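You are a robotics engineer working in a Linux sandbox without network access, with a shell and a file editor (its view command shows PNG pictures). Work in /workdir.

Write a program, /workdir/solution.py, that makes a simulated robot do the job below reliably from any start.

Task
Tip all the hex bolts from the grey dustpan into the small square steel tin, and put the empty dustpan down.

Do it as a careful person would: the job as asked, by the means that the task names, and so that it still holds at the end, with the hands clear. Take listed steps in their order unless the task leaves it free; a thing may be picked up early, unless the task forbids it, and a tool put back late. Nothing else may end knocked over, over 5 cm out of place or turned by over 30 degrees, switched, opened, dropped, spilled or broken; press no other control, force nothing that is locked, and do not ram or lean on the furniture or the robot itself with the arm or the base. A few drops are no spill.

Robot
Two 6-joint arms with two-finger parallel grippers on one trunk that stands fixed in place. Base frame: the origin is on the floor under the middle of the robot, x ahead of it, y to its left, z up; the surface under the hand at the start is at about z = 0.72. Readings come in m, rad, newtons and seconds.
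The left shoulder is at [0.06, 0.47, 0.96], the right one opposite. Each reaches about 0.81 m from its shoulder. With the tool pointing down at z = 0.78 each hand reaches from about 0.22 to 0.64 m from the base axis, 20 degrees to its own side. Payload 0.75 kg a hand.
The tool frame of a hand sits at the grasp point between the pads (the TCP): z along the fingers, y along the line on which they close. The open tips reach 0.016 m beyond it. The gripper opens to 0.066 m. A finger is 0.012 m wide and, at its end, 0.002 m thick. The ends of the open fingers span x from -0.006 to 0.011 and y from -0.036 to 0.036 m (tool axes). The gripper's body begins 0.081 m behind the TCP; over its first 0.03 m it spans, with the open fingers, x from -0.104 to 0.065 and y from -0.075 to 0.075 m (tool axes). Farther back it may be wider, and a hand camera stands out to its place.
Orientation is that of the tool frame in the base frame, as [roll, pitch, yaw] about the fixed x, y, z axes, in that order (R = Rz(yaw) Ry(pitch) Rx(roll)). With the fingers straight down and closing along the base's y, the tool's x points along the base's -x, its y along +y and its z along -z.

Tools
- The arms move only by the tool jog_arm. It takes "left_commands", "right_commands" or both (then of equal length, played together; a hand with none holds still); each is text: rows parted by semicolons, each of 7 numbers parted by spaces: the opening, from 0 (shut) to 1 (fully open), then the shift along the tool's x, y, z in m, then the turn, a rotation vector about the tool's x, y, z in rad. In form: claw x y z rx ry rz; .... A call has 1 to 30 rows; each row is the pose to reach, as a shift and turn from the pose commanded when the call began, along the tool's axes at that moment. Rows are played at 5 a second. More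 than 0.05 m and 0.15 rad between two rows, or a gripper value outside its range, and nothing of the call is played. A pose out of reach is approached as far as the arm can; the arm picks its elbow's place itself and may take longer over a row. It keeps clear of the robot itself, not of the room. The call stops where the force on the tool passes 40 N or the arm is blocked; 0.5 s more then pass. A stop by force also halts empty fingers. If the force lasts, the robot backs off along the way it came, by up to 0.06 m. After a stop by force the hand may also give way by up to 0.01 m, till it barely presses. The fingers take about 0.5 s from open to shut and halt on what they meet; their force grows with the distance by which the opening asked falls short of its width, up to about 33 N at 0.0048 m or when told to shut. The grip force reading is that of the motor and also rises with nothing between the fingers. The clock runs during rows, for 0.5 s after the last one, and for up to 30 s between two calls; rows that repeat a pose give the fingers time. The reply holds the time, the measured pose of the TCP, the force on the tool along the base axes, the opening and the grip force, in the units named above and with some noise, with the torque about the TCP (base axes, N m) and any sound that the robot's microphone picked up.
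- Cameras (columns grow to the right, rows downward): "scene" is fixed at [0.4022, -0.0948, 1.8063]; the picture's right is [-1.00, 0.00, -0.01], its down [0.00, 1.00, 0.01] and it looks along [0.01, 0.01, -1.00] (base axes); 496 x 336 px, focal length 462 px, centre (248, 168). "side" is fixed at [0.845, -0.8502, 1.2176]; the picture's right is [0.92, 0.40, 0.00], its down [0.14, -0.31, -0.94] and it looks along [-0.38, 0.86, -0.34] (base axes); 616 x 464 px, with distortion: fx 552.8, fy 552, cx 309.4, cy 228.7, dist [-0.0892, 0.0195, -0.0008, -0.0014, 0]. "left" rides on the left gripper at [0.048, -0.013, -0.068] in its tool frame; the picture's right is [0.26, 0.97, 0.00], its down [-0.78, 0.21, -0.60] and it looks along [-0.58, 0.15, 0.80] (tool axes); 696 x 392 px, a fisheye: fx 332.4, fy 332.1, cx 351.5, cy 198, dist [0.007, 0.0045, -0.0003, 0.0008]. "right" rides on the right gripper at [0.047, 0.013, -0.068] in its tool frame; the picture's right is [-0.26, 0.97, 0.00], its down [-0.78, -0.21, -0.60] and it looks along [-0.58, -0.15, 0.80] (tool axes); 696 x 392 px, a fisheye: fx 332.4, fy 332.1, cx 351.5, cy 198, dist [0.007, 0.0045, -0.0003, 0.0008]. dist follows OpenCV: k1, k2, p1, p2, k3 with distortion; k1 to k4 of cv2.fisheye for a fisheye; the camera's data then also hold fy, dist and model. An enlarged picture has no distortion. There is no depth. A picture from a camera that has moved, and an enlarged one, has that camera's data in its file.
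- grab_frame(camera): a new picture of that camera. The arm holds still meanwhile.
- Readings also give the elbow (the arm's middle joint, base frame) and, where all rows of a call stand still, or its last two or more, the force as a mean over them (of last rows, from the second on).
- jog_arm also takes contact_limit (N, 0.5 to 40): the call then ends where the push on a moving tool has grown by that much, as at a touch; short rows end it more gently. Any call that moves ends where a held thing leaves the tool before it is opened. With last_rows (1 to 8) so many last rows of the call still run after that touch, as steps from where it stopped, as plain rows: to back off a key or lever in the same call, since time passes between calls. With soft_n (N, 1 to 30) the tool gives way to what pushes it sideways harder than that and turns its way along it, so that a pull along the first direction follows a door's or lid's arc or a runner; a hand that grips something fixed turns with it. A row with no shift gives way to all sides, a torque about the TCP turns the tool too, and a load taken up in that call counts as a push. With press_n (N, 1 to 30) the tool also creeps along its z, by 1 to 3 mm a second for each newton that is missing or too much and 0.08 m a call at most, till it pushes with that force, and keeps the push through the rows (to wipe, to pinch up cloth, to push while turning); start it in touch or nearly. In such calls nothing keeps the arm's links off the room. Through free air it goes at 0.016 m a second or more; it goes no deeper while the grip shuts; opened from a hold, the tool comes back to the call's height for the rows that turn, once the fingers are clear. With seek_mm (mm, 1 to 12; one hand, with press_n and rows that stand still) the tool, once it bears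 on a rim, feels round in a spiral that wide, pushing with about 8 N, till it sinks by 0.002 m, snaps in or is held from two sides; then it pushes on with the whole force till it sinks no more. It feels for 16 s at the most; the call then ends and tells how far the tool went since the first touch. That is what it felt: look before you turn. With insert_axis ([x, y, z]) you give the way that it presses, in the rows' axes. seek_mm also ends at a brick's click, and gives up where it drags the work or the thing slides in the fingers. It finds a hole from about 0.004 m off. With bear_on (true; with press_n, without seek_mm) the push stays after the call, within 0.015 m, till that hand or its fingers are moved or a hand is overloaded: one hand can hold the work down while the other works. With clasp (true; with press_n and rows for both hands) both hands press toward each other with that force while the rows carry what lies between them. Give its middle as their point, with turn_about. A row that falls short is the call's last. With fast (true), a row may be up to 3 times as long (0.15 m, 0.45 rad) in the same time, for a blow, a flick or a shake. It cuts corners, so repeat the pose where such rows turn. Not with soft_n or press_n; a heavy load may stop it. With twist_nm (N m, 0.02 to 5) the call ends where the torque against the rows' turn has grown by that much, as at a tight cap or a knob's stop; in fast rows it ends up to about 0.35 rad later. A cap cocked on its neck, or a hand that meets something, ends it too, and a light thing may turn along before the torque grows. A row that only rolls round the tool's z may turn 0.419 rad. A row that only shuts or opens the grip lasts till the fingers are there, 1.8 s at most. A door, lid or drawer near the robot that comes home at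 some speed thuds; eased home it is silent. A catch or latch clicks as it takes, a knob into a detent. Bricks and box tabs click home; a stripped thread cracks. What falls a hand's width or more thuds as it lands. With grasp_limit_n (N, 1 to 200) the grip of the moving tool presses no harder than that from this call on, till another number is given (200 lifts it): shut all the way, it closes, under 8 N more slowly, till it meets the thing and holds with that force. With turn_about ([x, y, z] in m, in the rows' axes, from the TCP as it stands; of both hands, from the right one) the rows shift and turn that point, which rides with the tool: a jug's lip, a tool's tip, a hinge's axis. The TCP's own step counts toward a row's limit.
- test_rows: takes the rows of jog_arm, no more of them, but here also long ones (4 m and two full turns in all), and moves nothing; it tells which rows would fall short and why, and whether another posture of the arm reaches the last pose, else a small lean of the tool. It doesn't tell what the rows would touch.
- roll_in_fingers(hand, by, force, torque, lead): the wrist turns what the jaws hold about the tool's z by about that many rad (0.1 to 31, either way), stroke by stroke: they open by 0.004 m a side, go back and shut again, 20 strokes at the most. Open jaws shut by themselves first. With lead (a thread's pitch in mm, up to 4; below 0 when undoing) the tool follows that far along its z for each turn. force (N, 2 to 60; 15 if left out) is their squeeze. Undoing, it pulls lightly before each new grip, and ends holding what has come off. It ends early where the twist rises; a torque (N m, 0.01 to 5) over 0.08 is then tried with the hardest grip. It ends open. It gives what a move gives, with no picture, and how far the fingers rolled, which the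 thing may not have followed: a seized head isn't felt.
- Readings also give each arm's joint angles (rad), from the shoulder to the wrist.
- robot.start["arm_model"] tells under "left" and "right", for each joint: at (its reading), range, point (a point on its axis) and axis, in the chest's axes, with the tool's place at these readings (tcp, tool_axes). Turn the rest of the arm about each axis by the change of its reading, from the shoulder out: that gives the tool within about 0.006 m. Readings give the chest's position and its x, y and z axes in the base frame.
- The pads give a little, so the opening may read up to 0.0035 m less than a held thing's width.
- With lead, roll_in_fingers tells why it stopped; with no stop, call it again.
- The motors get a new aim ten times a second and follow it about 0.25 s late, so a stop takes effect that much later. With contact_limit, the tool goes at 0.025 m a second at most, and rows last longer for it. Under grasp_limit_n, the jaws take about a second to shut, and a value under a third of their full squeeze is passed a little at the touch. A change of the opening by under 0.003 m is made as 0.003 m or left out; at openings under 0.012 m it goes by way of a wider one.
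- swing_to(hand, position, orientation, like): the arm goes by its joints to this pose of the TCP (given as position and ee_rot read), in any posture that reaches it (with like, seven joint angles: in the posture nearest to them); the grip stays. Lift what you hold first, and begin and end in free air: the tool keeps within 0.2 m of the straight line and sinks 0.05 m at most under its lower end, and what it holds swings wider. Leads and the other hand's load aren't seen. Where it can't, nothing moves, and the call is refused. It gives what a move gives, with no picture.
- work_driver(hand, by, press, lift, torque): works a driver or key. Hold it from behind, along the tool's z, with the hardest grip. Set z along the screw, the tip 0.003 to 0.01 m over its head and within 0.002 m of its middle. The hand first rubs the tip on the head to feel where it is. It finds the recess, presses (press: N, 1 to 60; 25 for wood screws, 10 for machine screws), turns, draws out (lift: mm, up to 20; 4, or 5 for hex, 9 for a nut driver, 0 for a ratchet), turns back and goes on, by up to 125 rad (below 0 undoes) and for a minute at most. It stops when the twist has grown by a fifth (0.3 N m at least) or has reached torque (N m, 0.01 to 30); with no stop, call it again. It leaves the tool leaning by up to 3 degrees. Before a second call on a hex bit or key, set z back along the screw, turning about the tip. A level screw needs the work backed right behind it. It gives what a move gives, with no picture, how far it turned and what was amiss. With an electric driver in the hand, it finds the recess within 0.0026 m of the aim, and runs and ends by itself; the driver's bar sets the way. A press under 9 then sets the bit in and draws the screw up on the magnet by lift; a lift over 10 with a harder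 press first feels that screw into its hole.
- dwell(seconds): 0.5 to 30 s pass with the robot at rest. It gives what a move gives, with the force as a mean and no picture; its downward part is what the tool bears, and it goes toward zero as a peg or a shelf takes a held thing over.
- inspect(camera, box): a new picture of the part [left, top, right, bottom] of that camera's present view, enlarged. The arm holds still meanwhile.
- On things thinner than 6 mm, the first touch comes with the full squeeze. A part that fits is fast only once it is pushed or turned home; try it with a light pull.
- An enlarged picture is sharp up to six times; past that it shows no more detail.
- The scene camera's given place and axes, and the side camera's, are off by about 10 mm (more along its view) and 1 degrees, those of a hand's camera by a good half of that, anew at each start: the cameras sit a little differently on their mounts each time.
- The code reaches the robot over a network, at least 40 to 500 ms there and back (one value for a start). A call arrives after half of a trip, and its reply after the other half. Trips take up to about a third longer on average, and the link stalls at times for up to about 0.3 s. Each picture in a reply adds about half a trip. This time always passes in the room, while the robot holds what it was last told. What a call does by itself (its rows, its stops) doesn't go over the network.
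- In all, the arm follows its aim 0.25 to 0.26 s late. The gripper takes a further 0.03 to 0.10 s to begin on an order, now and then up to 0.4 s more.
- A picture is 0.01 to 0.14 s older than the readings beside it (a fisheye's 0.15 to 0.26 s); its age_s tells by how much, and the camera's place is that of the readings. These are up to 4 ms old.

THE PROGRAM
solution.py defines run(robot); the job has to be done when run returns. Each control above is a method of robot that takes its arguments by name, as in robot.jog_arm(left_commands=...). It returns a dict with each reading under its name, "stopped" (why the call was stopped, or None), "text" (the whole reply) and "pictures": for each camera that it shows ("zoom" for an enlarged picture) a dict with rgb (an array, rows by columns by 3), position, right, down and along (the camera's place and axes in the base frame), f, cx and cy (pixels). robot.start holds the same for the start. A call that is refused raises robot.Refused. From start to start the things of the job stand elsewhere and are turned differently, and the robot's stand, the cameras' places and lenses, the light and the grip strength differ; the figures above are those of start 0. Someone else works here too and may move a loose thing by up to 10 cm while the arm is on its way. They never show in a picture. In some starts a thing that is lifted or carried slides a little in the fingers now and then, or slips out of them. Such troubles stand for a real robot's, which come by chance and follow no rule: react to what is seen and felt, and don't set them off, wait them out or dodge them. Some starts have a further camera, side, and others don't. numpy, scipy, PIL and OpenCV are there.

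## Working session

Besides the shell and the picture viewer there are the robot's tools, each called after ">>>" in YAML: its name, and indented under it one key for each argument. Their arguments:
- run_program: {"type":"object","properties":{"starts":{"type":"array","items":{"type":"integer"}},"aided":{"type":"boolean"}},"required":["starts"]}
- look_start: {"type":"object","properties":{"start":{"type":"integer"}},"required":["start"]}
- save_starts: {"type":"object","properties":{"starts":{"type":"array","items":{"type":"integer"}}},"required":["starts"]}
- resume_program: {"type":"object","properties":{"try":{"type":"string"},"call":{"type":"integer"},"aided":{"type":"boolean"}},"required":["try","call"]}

Start 0 reads:
time: 0.0
left_position: [0.2826, 0.0666, 1.0897]
left_ee_rot: [3.131, -0.007, 3.14]
left_wrist_force: [-0.6, -0.2, -0.2]
left_wrist_torque: [0.03, -0.05, -0.01]
left_width: 0.066
left_grip_force: 0.1
left_joint angles: [1.066, 0.407, 0.0, 0.902, 0.002, 1.845, 1.063]
left_elbow: [0.144, 0.318, 1.2119]
right_position: [0.3477, -0.2333, 1.0941]
right_ee_rot: [-3.138, -0.005, -3.142]
right_wrist_force: [-0.1, 0.3, 1.3]
right_wrist_torque: [-0.02, 0.03, -0.01]
right_width: 0.066
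right_grip_force: 0.0
right_joint angles: [0.688, 0.056, 0.0, 1.389, 0.002, 1.703, 0.686]
right_elbow: [0.119, -0.4221, 1.256]
chest position: [0.0, 0.0, 0.9598]
chest axes: [[1.0, -0.0004, 0.0], [0.0004, 1.0, 0.0], [0.0, 0.0, 1.0]]
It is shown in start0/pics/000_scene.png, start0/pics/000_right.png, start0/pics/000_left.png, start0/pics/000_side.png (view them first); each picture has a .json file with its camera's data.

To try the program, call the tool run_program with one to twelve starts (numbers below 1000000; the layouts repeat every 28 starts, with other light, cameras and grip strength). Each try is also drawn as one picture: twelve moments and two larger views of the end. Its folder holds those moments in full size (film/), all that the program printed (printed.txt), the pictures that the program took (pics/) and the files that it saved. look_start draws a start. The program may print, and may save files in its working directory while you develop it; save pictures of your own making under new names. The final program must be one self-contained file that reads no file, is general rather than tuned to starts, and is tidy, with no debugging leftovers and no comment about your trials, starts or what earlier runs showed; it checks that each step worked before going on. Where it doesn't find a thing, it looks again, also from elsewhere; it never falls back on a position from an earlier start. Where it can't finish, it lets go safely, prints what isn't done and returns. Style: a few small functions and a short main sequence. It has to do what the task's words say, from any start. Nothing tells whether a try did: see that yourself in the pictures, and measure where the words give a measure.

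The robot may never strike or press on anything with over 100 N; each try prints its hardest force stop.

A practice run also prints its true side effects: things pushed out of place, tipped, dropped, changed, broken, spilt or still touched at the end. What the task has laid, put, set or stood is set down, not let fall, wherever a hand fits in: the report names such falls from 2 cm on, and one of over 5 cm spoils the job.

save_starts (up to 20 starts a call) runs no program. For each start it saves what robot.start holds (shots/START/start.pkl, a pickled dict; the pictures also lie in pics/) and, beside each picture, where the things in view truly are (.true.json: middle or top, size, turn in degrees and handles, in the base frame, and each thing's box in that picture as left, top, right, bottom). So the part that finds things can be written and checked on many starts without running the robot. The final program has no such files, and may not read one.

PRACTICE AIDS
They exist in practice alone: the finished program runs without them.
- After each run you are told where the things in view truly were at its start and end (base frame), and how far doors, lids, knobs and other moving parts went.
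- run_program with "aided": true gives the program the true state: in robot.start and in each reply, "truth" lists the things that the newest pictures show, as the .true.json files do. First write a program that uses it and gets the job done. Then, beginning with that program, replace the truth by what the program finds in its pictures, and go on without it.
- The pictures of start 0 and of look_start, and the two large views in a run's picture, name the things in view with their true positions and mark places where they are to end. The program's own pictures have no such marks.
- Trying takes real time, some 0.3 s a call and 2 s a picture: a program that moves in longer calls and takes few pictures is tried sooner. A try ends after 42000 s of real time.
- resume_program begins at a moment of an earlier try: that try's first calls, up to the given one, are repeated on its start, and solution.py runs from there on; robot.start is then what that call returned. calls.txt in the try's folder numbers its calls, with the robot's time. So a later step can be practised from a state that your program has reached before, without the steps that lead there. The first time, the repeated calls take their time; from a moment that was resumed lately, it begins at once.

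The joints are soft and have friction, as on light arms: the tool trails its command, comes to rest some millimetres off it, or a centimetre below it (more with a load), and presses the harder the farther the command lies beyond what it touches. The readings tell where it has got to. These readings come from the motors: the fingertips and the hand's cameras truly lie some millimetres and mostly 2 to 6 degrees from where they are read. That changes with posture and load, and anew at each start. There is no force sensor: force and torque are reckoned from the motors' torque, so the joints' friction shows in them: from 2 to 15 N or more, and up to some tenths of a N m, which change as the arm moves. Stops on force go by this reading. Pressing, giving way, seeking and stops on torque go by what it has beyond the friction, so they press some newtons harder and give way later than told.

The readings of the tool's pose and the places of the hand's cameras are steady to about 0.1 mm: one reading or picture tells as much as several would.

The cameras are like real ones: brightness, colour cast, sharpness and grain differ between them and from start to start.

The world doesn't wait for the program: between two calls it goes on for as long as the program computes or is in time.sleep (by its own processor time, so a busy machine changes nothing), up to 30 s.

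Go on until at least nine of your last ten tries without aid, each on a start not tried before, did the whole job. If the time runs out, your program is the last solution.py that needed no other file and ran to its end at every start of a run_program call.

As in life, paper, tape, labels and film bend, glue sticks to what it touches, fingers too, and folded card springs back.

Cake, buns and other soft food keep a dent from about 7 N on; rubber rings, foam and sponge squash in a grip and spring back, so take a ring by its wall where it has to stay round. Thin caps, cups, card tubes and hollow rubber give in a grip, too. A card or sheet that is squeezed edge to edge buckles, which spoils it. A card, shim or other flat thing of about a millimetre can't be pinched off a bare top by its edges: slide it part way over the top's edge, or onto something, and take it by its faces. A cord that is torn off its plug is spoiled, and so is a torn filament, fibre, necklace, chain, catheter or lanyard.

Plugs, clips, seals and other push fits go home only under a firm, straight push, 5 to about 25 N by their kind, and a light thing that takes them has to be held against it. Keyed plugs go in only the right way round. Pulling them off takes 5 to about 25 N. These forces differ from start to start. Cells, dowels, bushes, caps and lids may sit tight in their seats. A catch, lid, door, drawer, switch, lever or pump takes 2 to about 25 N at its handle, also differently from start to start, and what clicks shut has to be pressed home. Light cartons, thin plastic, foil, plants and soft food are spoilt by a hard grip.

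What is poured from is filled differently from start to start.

```bash
cd /workdir; ls -laR . | head -60; for f in start0/pics/*.json; do echo $f; cat $f; echo; done
```

```text
.:
total 16
drwxr-xr-x  4 agent agent 4096 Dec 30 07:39 .
drwxr-xr-x 22 root  root  4096 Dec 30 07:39 ..
drwxr-xr-x  2 agent agent 4096 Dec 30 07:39 pics
drwxr-xr-x  3 agent agent 4096 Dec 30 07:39 start0

./pics:
total 8
drwxr-xr-x 2 agent agent 4096 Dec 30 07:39 .
drwxr-xr-x 4 agent agent 4096 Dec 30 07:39 ..

./start0:
total 12
drwxr-xr-x 3 agent agent 4096 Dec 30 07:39 .
drwxr-xr-x 4 agent agent 4096 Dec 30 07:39 ..
drwxr-xr-x 2 agent agent 4096 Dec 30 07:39 pics

./start0/pics:
total 1360
drwxr-xr-x 2 agent agent   4096 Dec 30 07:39 .
drwxr-xr-x 3 agent agent   4096 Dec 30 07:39 ..
-rw-r--r-- 1 agent agent    272 Jan  1  1970 000_left.json
-rw-r--r-- 1 agent agent 357716 Jan  1  1970 000_left.png
-rw-r--r-- 1 agent agent    274 Jan  1  1970 000_right.json
-rw-r--r-- 1 agent agent 369253 Jan  1  1970 000_right.png
-rw-r--r-- 1 agent agent    200 Jan  1  1970 000_scene.json
-rw-r--r-- 1 agent agent 237972 Jan  1  1970 000_scene.png
-rw-r--r-- 1 agent agent    273 Jan  1  1970 000_side.json
-rw-r--r-- 1 agent agent 391536 Jan  1  1970 000_side.png
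start0/pics/000_left.json
{"position": [0.2363, 0.0535, 1.1572], "right": [-0.2547, 0.9669, 0.0102], "down": [0.7791, 0.1989, 0.5945], "along": [0.5729, 0.1594, -0.804], "f": 332.4, "cx": 351.5, "cy": 198.0, "fy": 332.1, "dist": [0.007, 0.0045, -0.0003, 0.0008], "model": "fisheye", "age_s": 0.168}
start0/pics/000_right.json
{"position": [0.3004, -0.2197, 1.1614], "right": [0.2544, 0.967, -0.0051], "down": [0.7791, -0.2018, 0.5936], "along": [0.573, -0.1551, -0.8048], "f": 332.4, "cx": 351.5, "cy": 198.0, "fy": 332.1, "dist": [0.007, 0.0045, -0.0003, 0.0008], "model": "fisheye", "age_s": 0.164}
start0/pics/000_scene.json
{"position": [0.4022, -0.0948, 1.8063], "right": [-0.9999, 0.0004, -0.0107], "down": [0.0002, 0.9999, 0.0149], "along": [0.0107, 0.0149, -0.9998], "f": 461.6, "cx": 248.0, "cy": 168.0, "age_s": 0.087}
start0/pics/000_side.json
{"position": [0.845, -0.8502, 1.2176], "right": [0.9165, 0.4, 0.0], "down": [0.1359, -0.3114, -0.9405], "along": [-0.3762, 0.862, -0.3398], "f": 552.8, "cx": 309.4, "cy": 228.7, "fy": 552.0, "dist": [-0.0892, 0.0195, -0.0008, -0.0014, 0], "model": "radial", "age_s": 0.098}
```

View /workdir/start0/pics/000_scene.png

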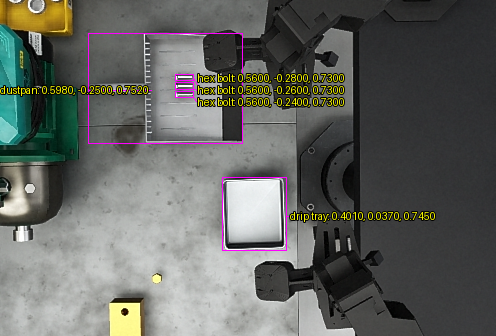

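View /workdir/start0/pics/000_side.png

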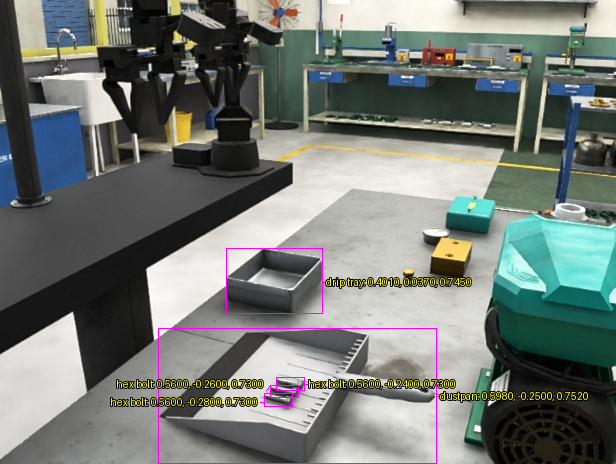

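View /workdir/start0/pics/000_left.png

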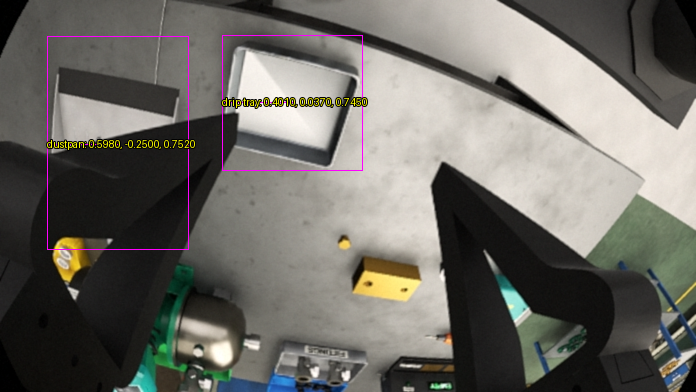

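View /workdir/start0/pics/000_right.png

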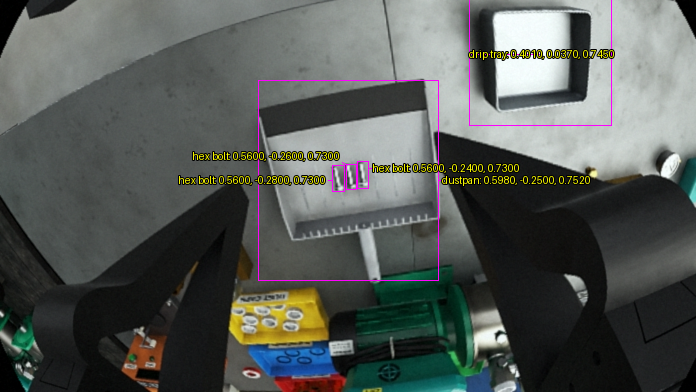

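>>> save_starts:
  starts: [0,1,2,3,4,5,6,7,8,9,10,11,12,13,14,15,16,17,18,19]

```text
shots/0: start.pkl, pics/000_scene.true.json, pics/000_right.true.json, pics/000_left.true.json, pics/000_side.true.json
shots/1: start.pkl, pics/000_scene.true.json, pics/000_right.true.json, pics/000_left.true.json, pics/000_side.true.json
shots/2: start.pkl, pics/000_scene.true.json, pics/000_right.true.json, pics/000_left.true.json, pics/000_side.true.json
shots/3: start.pkl, pics/000_scene.true.json, pics/000_right.true.json, pics/000_left.true.json, pics/000_side.true.json
shots/4: start.pkl, pics/000_scene.true.json, pics/000_right.true.json, pics/000_left.true.json, pics/000_side.true.json
shots/5: start.pkl, pics/000_scene.true.json, pics/000_right.true.json, pics/000_left.true.json, pics/000_side.true.json
shots/6: start.pkl, pics/000_scene.true.json, pics/000_right.true.json, pics/000_left.true.json, pics/000_side.true.json
shots/7: start.pkl, pics/000_scene.true.json, pics/000_right.true.json, pics/000_left.true.json, pics/000_side.true.json
shots/8: start.pkl, pics/000_scene.true.json, pics/000_right.true.json, pics/000_left.true.json, pics/000_side.true.json
shots/9: start.pkl, pics/000_scene.true.json, pics/000_right.true.json, pics/000_left.true.json, pics/000_side.true.json
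shots/10: start.pkl, pics/000_scene.true.json, pics/000_right.true.json, pics/000_left.true.json, pics/000_side.true.json
shots/11: start.pkl, pics/000_scene.true.json, pics/000_right.true.json, pics/000_left.true.json, pics/000_side.true.json
shots/12: start.pkl, pics/000_scene.true.json, pics/000_right.true.json, pics/000_left.true.json, pics/000_side.true.json
shots/13: start.pkl, pics/000_scene.true.json, pics/000_right.true.json, pics/000_left.true.json, pics/000_side.true.json
shots/14: start.pkl, pics/000_scene.true.json, pics/000_right.true.json, pics/000_left.true.json, pics/000_side.true.json
shots/15: start.pkl, pics/000_scene.true.json, pics/000_right.true.json, pics/000_left.true.json, pics/000_side.true.json
shots/16: start.pkl, pics/000_scene.true.json, pics/000_right.true.json, pics/000_left.true.json, pics/000_side.true.json
shots/17: start.pkl, pics/000_scene.true.json, pics/000_right.true.json, pics/000_left.true.json, pics/000_side.true.json
shots/18: start.pkl, pics/000_scene.true.json, pics/000_right.true.json, pics/000_left.true.json, pics/000_side.true.json
shots/19: start.pkl, pics/000_scene.true.json, pics/000_right.true.json, pics/000_left.true.json, pics/000_side.true.json
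```

>>> save_starts:
  starts: [20,21,22,23,24,25,26,27,28,29,30,31,32,33,34,35,36,37,38,39]

```text
shots/20: start.pkl, pics/000_scene.true.json, pics/000_right.true.json, pics/000_left.true.json, pics/000_side.true.json
shots/21: start.pkl, pics/000_scene.true.json, pics/000_right.true.json, pics/000_left.true.json, pics/000_side.true.json
shots/22: start.pkl, pics/000_scene.true.json, pics/000_right.true.json, pics/000_left.true.json, pics/000_side.true.json
shots/23: start.pkl, pics/000_scene.true.json, pics/000_right.true.json, pics/000_left.true.json, pics/000_side.true.json
shots/24: start.pkl, pics/000_scene.true.json, pics/000_right.true.json, pics/000_left.true.json, pics/000_side.true.json
shots/25: start.pkl, pics/000_scene.true.json, pics/000_right.true.json, pics/000_left.true.json, pics/000_side.true.json
shots/26: start.pkl, pics/000_scene.true.json, pics/000_right.true.json, pics/000_left.true.json, pics/000_side.true.json
shots/27: start.pkl, pics/000_scene.true.json, pics/000_right.true.json, pics/000_left.true.json, pics/000_side.true.json
shots/28: start.pkl, pics/000_scene.true.json, pics/000_right.true.json, pics/000_left.true.json, pics/000_side.true.json
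shots/29: start.pkl, pics/000_scene.true.json, pics/000_right.true.json, pics/000_left.true.json, pics/000_side.true.json
shots/30: start.pkl, pics/000_scene.true.json, pics/000_right.true.json, pics/000_left.true.json, pics/000_side.true.json
shots/31: start.pkl, pics/000_scene.true.json, pics/000_right.true.json, pics/000_left.true.json, pics/000_side.true.json
shots/32: start.pkl, pics/000_scene.true.json, pics/000_right.true.json, pics/000_left.true.json, pics/000_side.true.json
shots/33: start.pkl, pics/000_scene.true.json, pics/000_right.true.json, pics/000_left.true.json, pics/000_side.true.json
shots/34: start.pkl, pics/000_scene.true.json, pics/000_right.true.json, pics/000_left.true.json, pics/000_side.true.json
shots/35: start.pkl, pics/000_scene.true.json, pics/000_right.true.json, pics/000_left.true.json, pics/000_side.true.json
shots/36: start.pkl, pics/000_scene.true.json, pics/000_right.true.json, pics/000_left.true.json, pics/000_side.true.json
shots/37: start.pkl, pics/000_scene.true.json, pics/000_right.true.json, pics/000_left.true.json, pics/000_side.true.json
shots/38: start.pkl, pics/000_scene.true.json, pics/000_right.true.json, pics/000_left.true.json, pics/000_side.true.json
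shots/39: start.pkl, pics/000_scene.true.json, pics/000_right.true.json, pics/000_left.true.json, pics/000_side.true.json
```

```bash
cd /workdir; ls shots/0 shots/0/pics; cat shots/0/pics/000_scene.true.json; echo; python3 -c "
import pickle,pprint
s=pickle.load(open('shots/0/start.pkl','rb'))
for k,v in s.items():
    if k=='pictures':
        for c,p in v.items(): print(c,{a:(b.shape if a=='rgb' else b) for a,b in p.items()})
    else: print(k); pprint.pprint(v,width=200)
"; nproc; free -g; python3 -V; pip list 2>/dev/null
```

```text
shots/0:
pics
start.pkl

shots/0/pics:
000_left.json
000_left.png
000_left.true.json
000_right.json
000_right.png
000_right.true.json
000_scene.json
000_scene.png
000_scene.true.json
000_side.json
000_side.png
000_side.true.json
{"time_s": 0.0, "things": [{"name": "dustpan", "centre": [0.598, -0.25, 0.752], "size": [0.343, 0.245, 0.064], "yaw": 180.0, "tilt": 0, "foot_top_z": [0.72, 0.784], "handles": [[0.716, -0.25, 0.769]], "box": [88, 33, 242, 143]}, {"name": "drip tray", "centre": [0.401, 0.037, 0.745], "size": [0.16, 0.14, 0.05], "yaw": -89.0, "tilt": 0, "foot_top_z": [0.72, 0.77], "box": [222, 177, 286, 250]}, {"name": "hex bolt", "centre": [0.56, -0.28, 0.73], "size": [0.041, 0.015, 0.013], "yaw": 180.0, "tilt": 1, "foot_top_z": [0.724, 0.737], "box": [175, 74, 193, 80]}, {"name": "hex bolt", "centre": [0.56, -0.26, 0.73], "size": [0.041, 0.015, 0.013], "yaw": 180.0, "tilt": 1, "foot_top_z": [0.724, 0.737], "box": [175, 82, 193, 89]}, {"name": "hex bolt", "centre": [0.56, -0.24, 0.73], "size": [0.041, 0.015, 0.013], "yaw": 180.0, "tilt": 1, "foot_top_z": [0.724, 0.737], "box": [175, 91, 193, 97]}]}
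stopped
None
text
('time: 0.0\n'
 'left_position: [0.2826, 0.0666, 1.0897]\n'
 'left_ee_rot: [3.131, -0.007, 3.14]\n'
 'left_wrist_force: [-0.6, -0.2, -0.2]\n'
 'left_wrist_torque: [0.03, -0.05, -0.01]\n'
 'left_width: 0.066\n'
 'left_grip_force: 0.1\n'
 'left_joint angles: [1.066, 0.407, 0.0, 0.902, 0.002, 1.845, 1.063]\n'
 'left_elbow: [0.144, 0.318, 1.2119]\n'
 'right_position: [0.3477, -0.2333, 1.0941]\n'
 'right_ee_rot: [-3.138, -0.005, -3.142]\n'
 'right_wrist_force: [-0.1, 0.3, 1.3]\n'
 'right_wrist_torque: [-0.02, 0.03, -0.01]\n'
 'right_width: 0.066\n'
 'right_grip_force: 0.0\n'
 'right_joint angles: [0.688, 0.056, 0.0, 1.389, 0.002, 1.703, 0.686]\n'
 'right_elbow: [0.119, -0.4221, 1.256]\n'
 'chest position: [0.0, 0.0, 0.9598]\n'
 'chest axes: [[1.0, -0.0004, 0.0], [0.0004, 1.0, 0.0], [0.0, 0.0, 1.0]]')
time
0.0
left_position
[0.2826, 0.0666, 1.0897]
left_ee_rot
[3.131, -0.007, 3.14]
left_wrist_force
[-0.6, -0.2, -0.2]
left_wrist_torque
[0.03, -0.05, -0.01]
left_width
0.066
left_grip_force
0.1
left_joint angles
[1.066, 0.407, 0.0, 0.902, 0.002, 1.845, 1.063]
left_elbow
[0.144, 0.318, 1.2119]
right_position
[0.3477, -0.2333, 1.0941]
right_ee_rot
[-3.138, -0.005, -3.142]
right_wrist_force
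[-0.1, 0.3, 1.3]
right_wrist_torque
[-0.02, 0.03, -0.01]
right_width
0.066
right_grip_force
0.0
right_joint angles
[0.688, 0.056, 0.0, 1.389, 0.002, 1.703, 0.686]
right_elbow
[0.119, -0.4221, 1.256]
chest position
[0.0, 0.0, 0.9598]
chest axes
[[1.0, -0.0004, 0.0], [0.0004, 1.0, 0.0], [0.0, 0.0, 1.0]]
scene {'position': array([ 0.4022, -0.0948,  1.8063]), 'right': array([-9.999e-01,  4.000e-04, -1.070e-02]), 'down': array([2.000e-04, 9.999e-01, 1.490e-02]), 'along': array([ 0.0107,  0.0149, -0.9998]), 'f': 461.6, 'cx': 248.0, 'cy': 168.0, 'age_s': 0.087, 'rgb': (336, 496, 3)}
right {'position': array([ 0.3004, -0.2197,  1.1614]), 'right': array([ 0.2544,  0.967 , -0.0051]), 'down': array([ 0.7791, -0.2018,  0.5936]), 'along': array([ 0.573 , -0.1551, -0.8048]), 'f': 332.4, 'cx': 351.5, 'cy': 198.0, 'fy': 332.1, 'dist': array([ 0.007 ,  0.0045, -0.0003,  0.0008]), 'model': 'fisheye', 'age_s': 0.164, 'rgb': (392, 696, 3)}
left {'position': array([0.2363, 0.0535, 1.1572]), 'right': array([-0.2547,  0.9669,  0.0102]), 'down': array([0.7791, 0.1989, 0.5945]), 'along': array([ 0.5729,  0.1594, -0.804 ]), 'f': 332.4, 'cx': 351.5, 'cy': 198.0, 'fy': 332.1, 'dist': array([ 0.007 ,  0.0045, -0.0003,  0.0008]), 'model': 'fisheye', 'age_s': 0.168, 'rgb': (392, 696, 3)}
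side {'position': array([ 0.845 , -0.8502,  1.2176]), 'right': array([0.9165, 0.4   , 0.    ]), 'down': array([ 0.1359, -0.3114, -0.9405]), 'along': array([-0.3762,  0.862 , -0.3398]), 'f': 552.8, 'cx': 309.4, 'cy': 228.7, 'fy': 552.0, 'dist': array([-0.0892,  0.0195, -0.0008, -0.0014,  0.    ]), 'model': 'radial', 'age_s': 0.098, 'rgb': (464, 616, 3)}
arm_model
{'left': {'at': [1.06622, 0.40666, 0.0, 0.90321, 0.0014, 1.84429, 1.06378],
          'axis': [[0.0, 0.0, -1.0], [0.8754, 0.4835, 0.0], [0.0, 0.0, 0.0], [0.8754, 0.4835, 0.0], [-0.4671, 0.8457, -0.2581], [0.8755, 0.4831, -0.0013], [0.0072, -0.0102, 0.9999]],
          'point': [[0.06, 0.47, -0.0481], [0.06, 0.47, 0.0], [0.06, 0.47, 0.0], [0.1438, 0.3183, 0.252], [0.2372, 0.1491, 0.3036], [0.2839, 0.0645, 0.3294], [0.2832, 0.0656, 0.2247]],
          'range': [[-3.05433, 3.05433], [-1.81514, 1.22173], [0.0, 0.0], [0.03491, 3.10669], [-3.05433, 3.05433], [-1.8326, 2.19911], [-3.05433, 3.05433]],
          'slides': [False, False, False, False, False, False, False],
          'tcp': [0.2826, 0.0666, 0.1297],
          'tool_axes': [[-1.0, 0.002, 0.0064], [0.0021, 0.9999, 0.0102], [-0.0064, 0.0102, -0.9999]]},
 'right': {'at': [0.68749, 0.05637, 0.0, 1.38858, 0.00209, 1.70396, 0.68626],
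           'axis': [[0.0, 0.0, 1.0], [-0.6346, 0.7728, 0.0], [0.0, 0.0, 0.0], [-0.6346, 0.7728, 0.0], [0.7667, 0.6296, 0.1256], [-0.6348, 0.7727, 0.002], [-0.0068, -0.003, -1.0]],
           'point': [[0.06, -0.47, -0.048], [0.06, -0.47, 0.0], [0.06, -0.47, 0.0], [0.119, -0.4216, 0.2962], [0.2723, -0.2956, 0.3213], [0.349, -0.2327, 0.3339], [0.3483, -0.233, 0.2291]],
           'range': [[-3.05433, 3.05433], [-1.81514, 1.22173], [0.0, 0.0], [0.03491, 3.10669], [-3.05433, 3.05433], [-1.8326, 2.19911], [-3.05433, 3.05433]],
           'slides': [False, False, False, False, False, False, False],
           'tcp': [0.3477, -0.2333, 0.1341],
           'tool_axes': [[-1.0, -0.0007, 0.006], [-0.0007, 1.0, -0.003], [-0.006, -0.003, -1.0]]}}
2
               total        used        free      shared  buff/cache   available
Mem:               3           0           3           0           0           3
Swap:              0           0           0
Python 3.13.15
```

```bash
cd /workdir; python3 -c "
import json,glob,pickle
for i in range(40):
    d={}
    for f in glob.glob(f'shots/{i}/pics/*.true.json'):
        j=json.load(open(f))
        if i==0 and 'side' in f: print(j)
"
```

```text
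{'time_s': 0.0, 'things': [{'name': 'dustpan', 'centre': [0.598, -0.25, 0.752], 'size': [0.343, 0.245, 0.064], 'yaw': 180.0, 'tilt': 0, 'foot_top_z': [0.72, 0.784], 'handles': [[0.716, -0.25, 0.769]], 'box': [158, 328, 436, 463]}, {'name': 'drip tray', 'centre': [0.401, 0.037, 0.745], 'size': [0.16, 0.14, 0.05], 'yaw': -89.0, 'tilt': 0, 'foot_top_z': [0.72, 0.77], 'box': [226, 248, 322, 313]}, {'name': 'hex bolt', 'centre': [0.56, -0.28, 0.73], 'size': [0.041, 0.015, 0.013], 'yaw': 180.0, 'tilt': 1, 'foot_top_z': [0.724, 0.737], 'box': [264, 393, 292, 406]}, {'name': 'hex bolt', 'centre': [0.56, -0.26, 0.73], 'size': [0.041, 0.015, 0.013], 'yaw': 180.0, 'tilt': 1, 'foot_top_z': [0.724, 0.737], 'box': [270, 385, 298, 397]}, {'name': 'hex bolt', 'centre': [0.56, -0.24, 0.73], 'size': [0.041, 0.015, 0.013], 'yaw': 180.0, 'tilt': 1, 'foot_top_z': [0.724, 0.737], 'box': [276, 377, 304, 390]}]}
```

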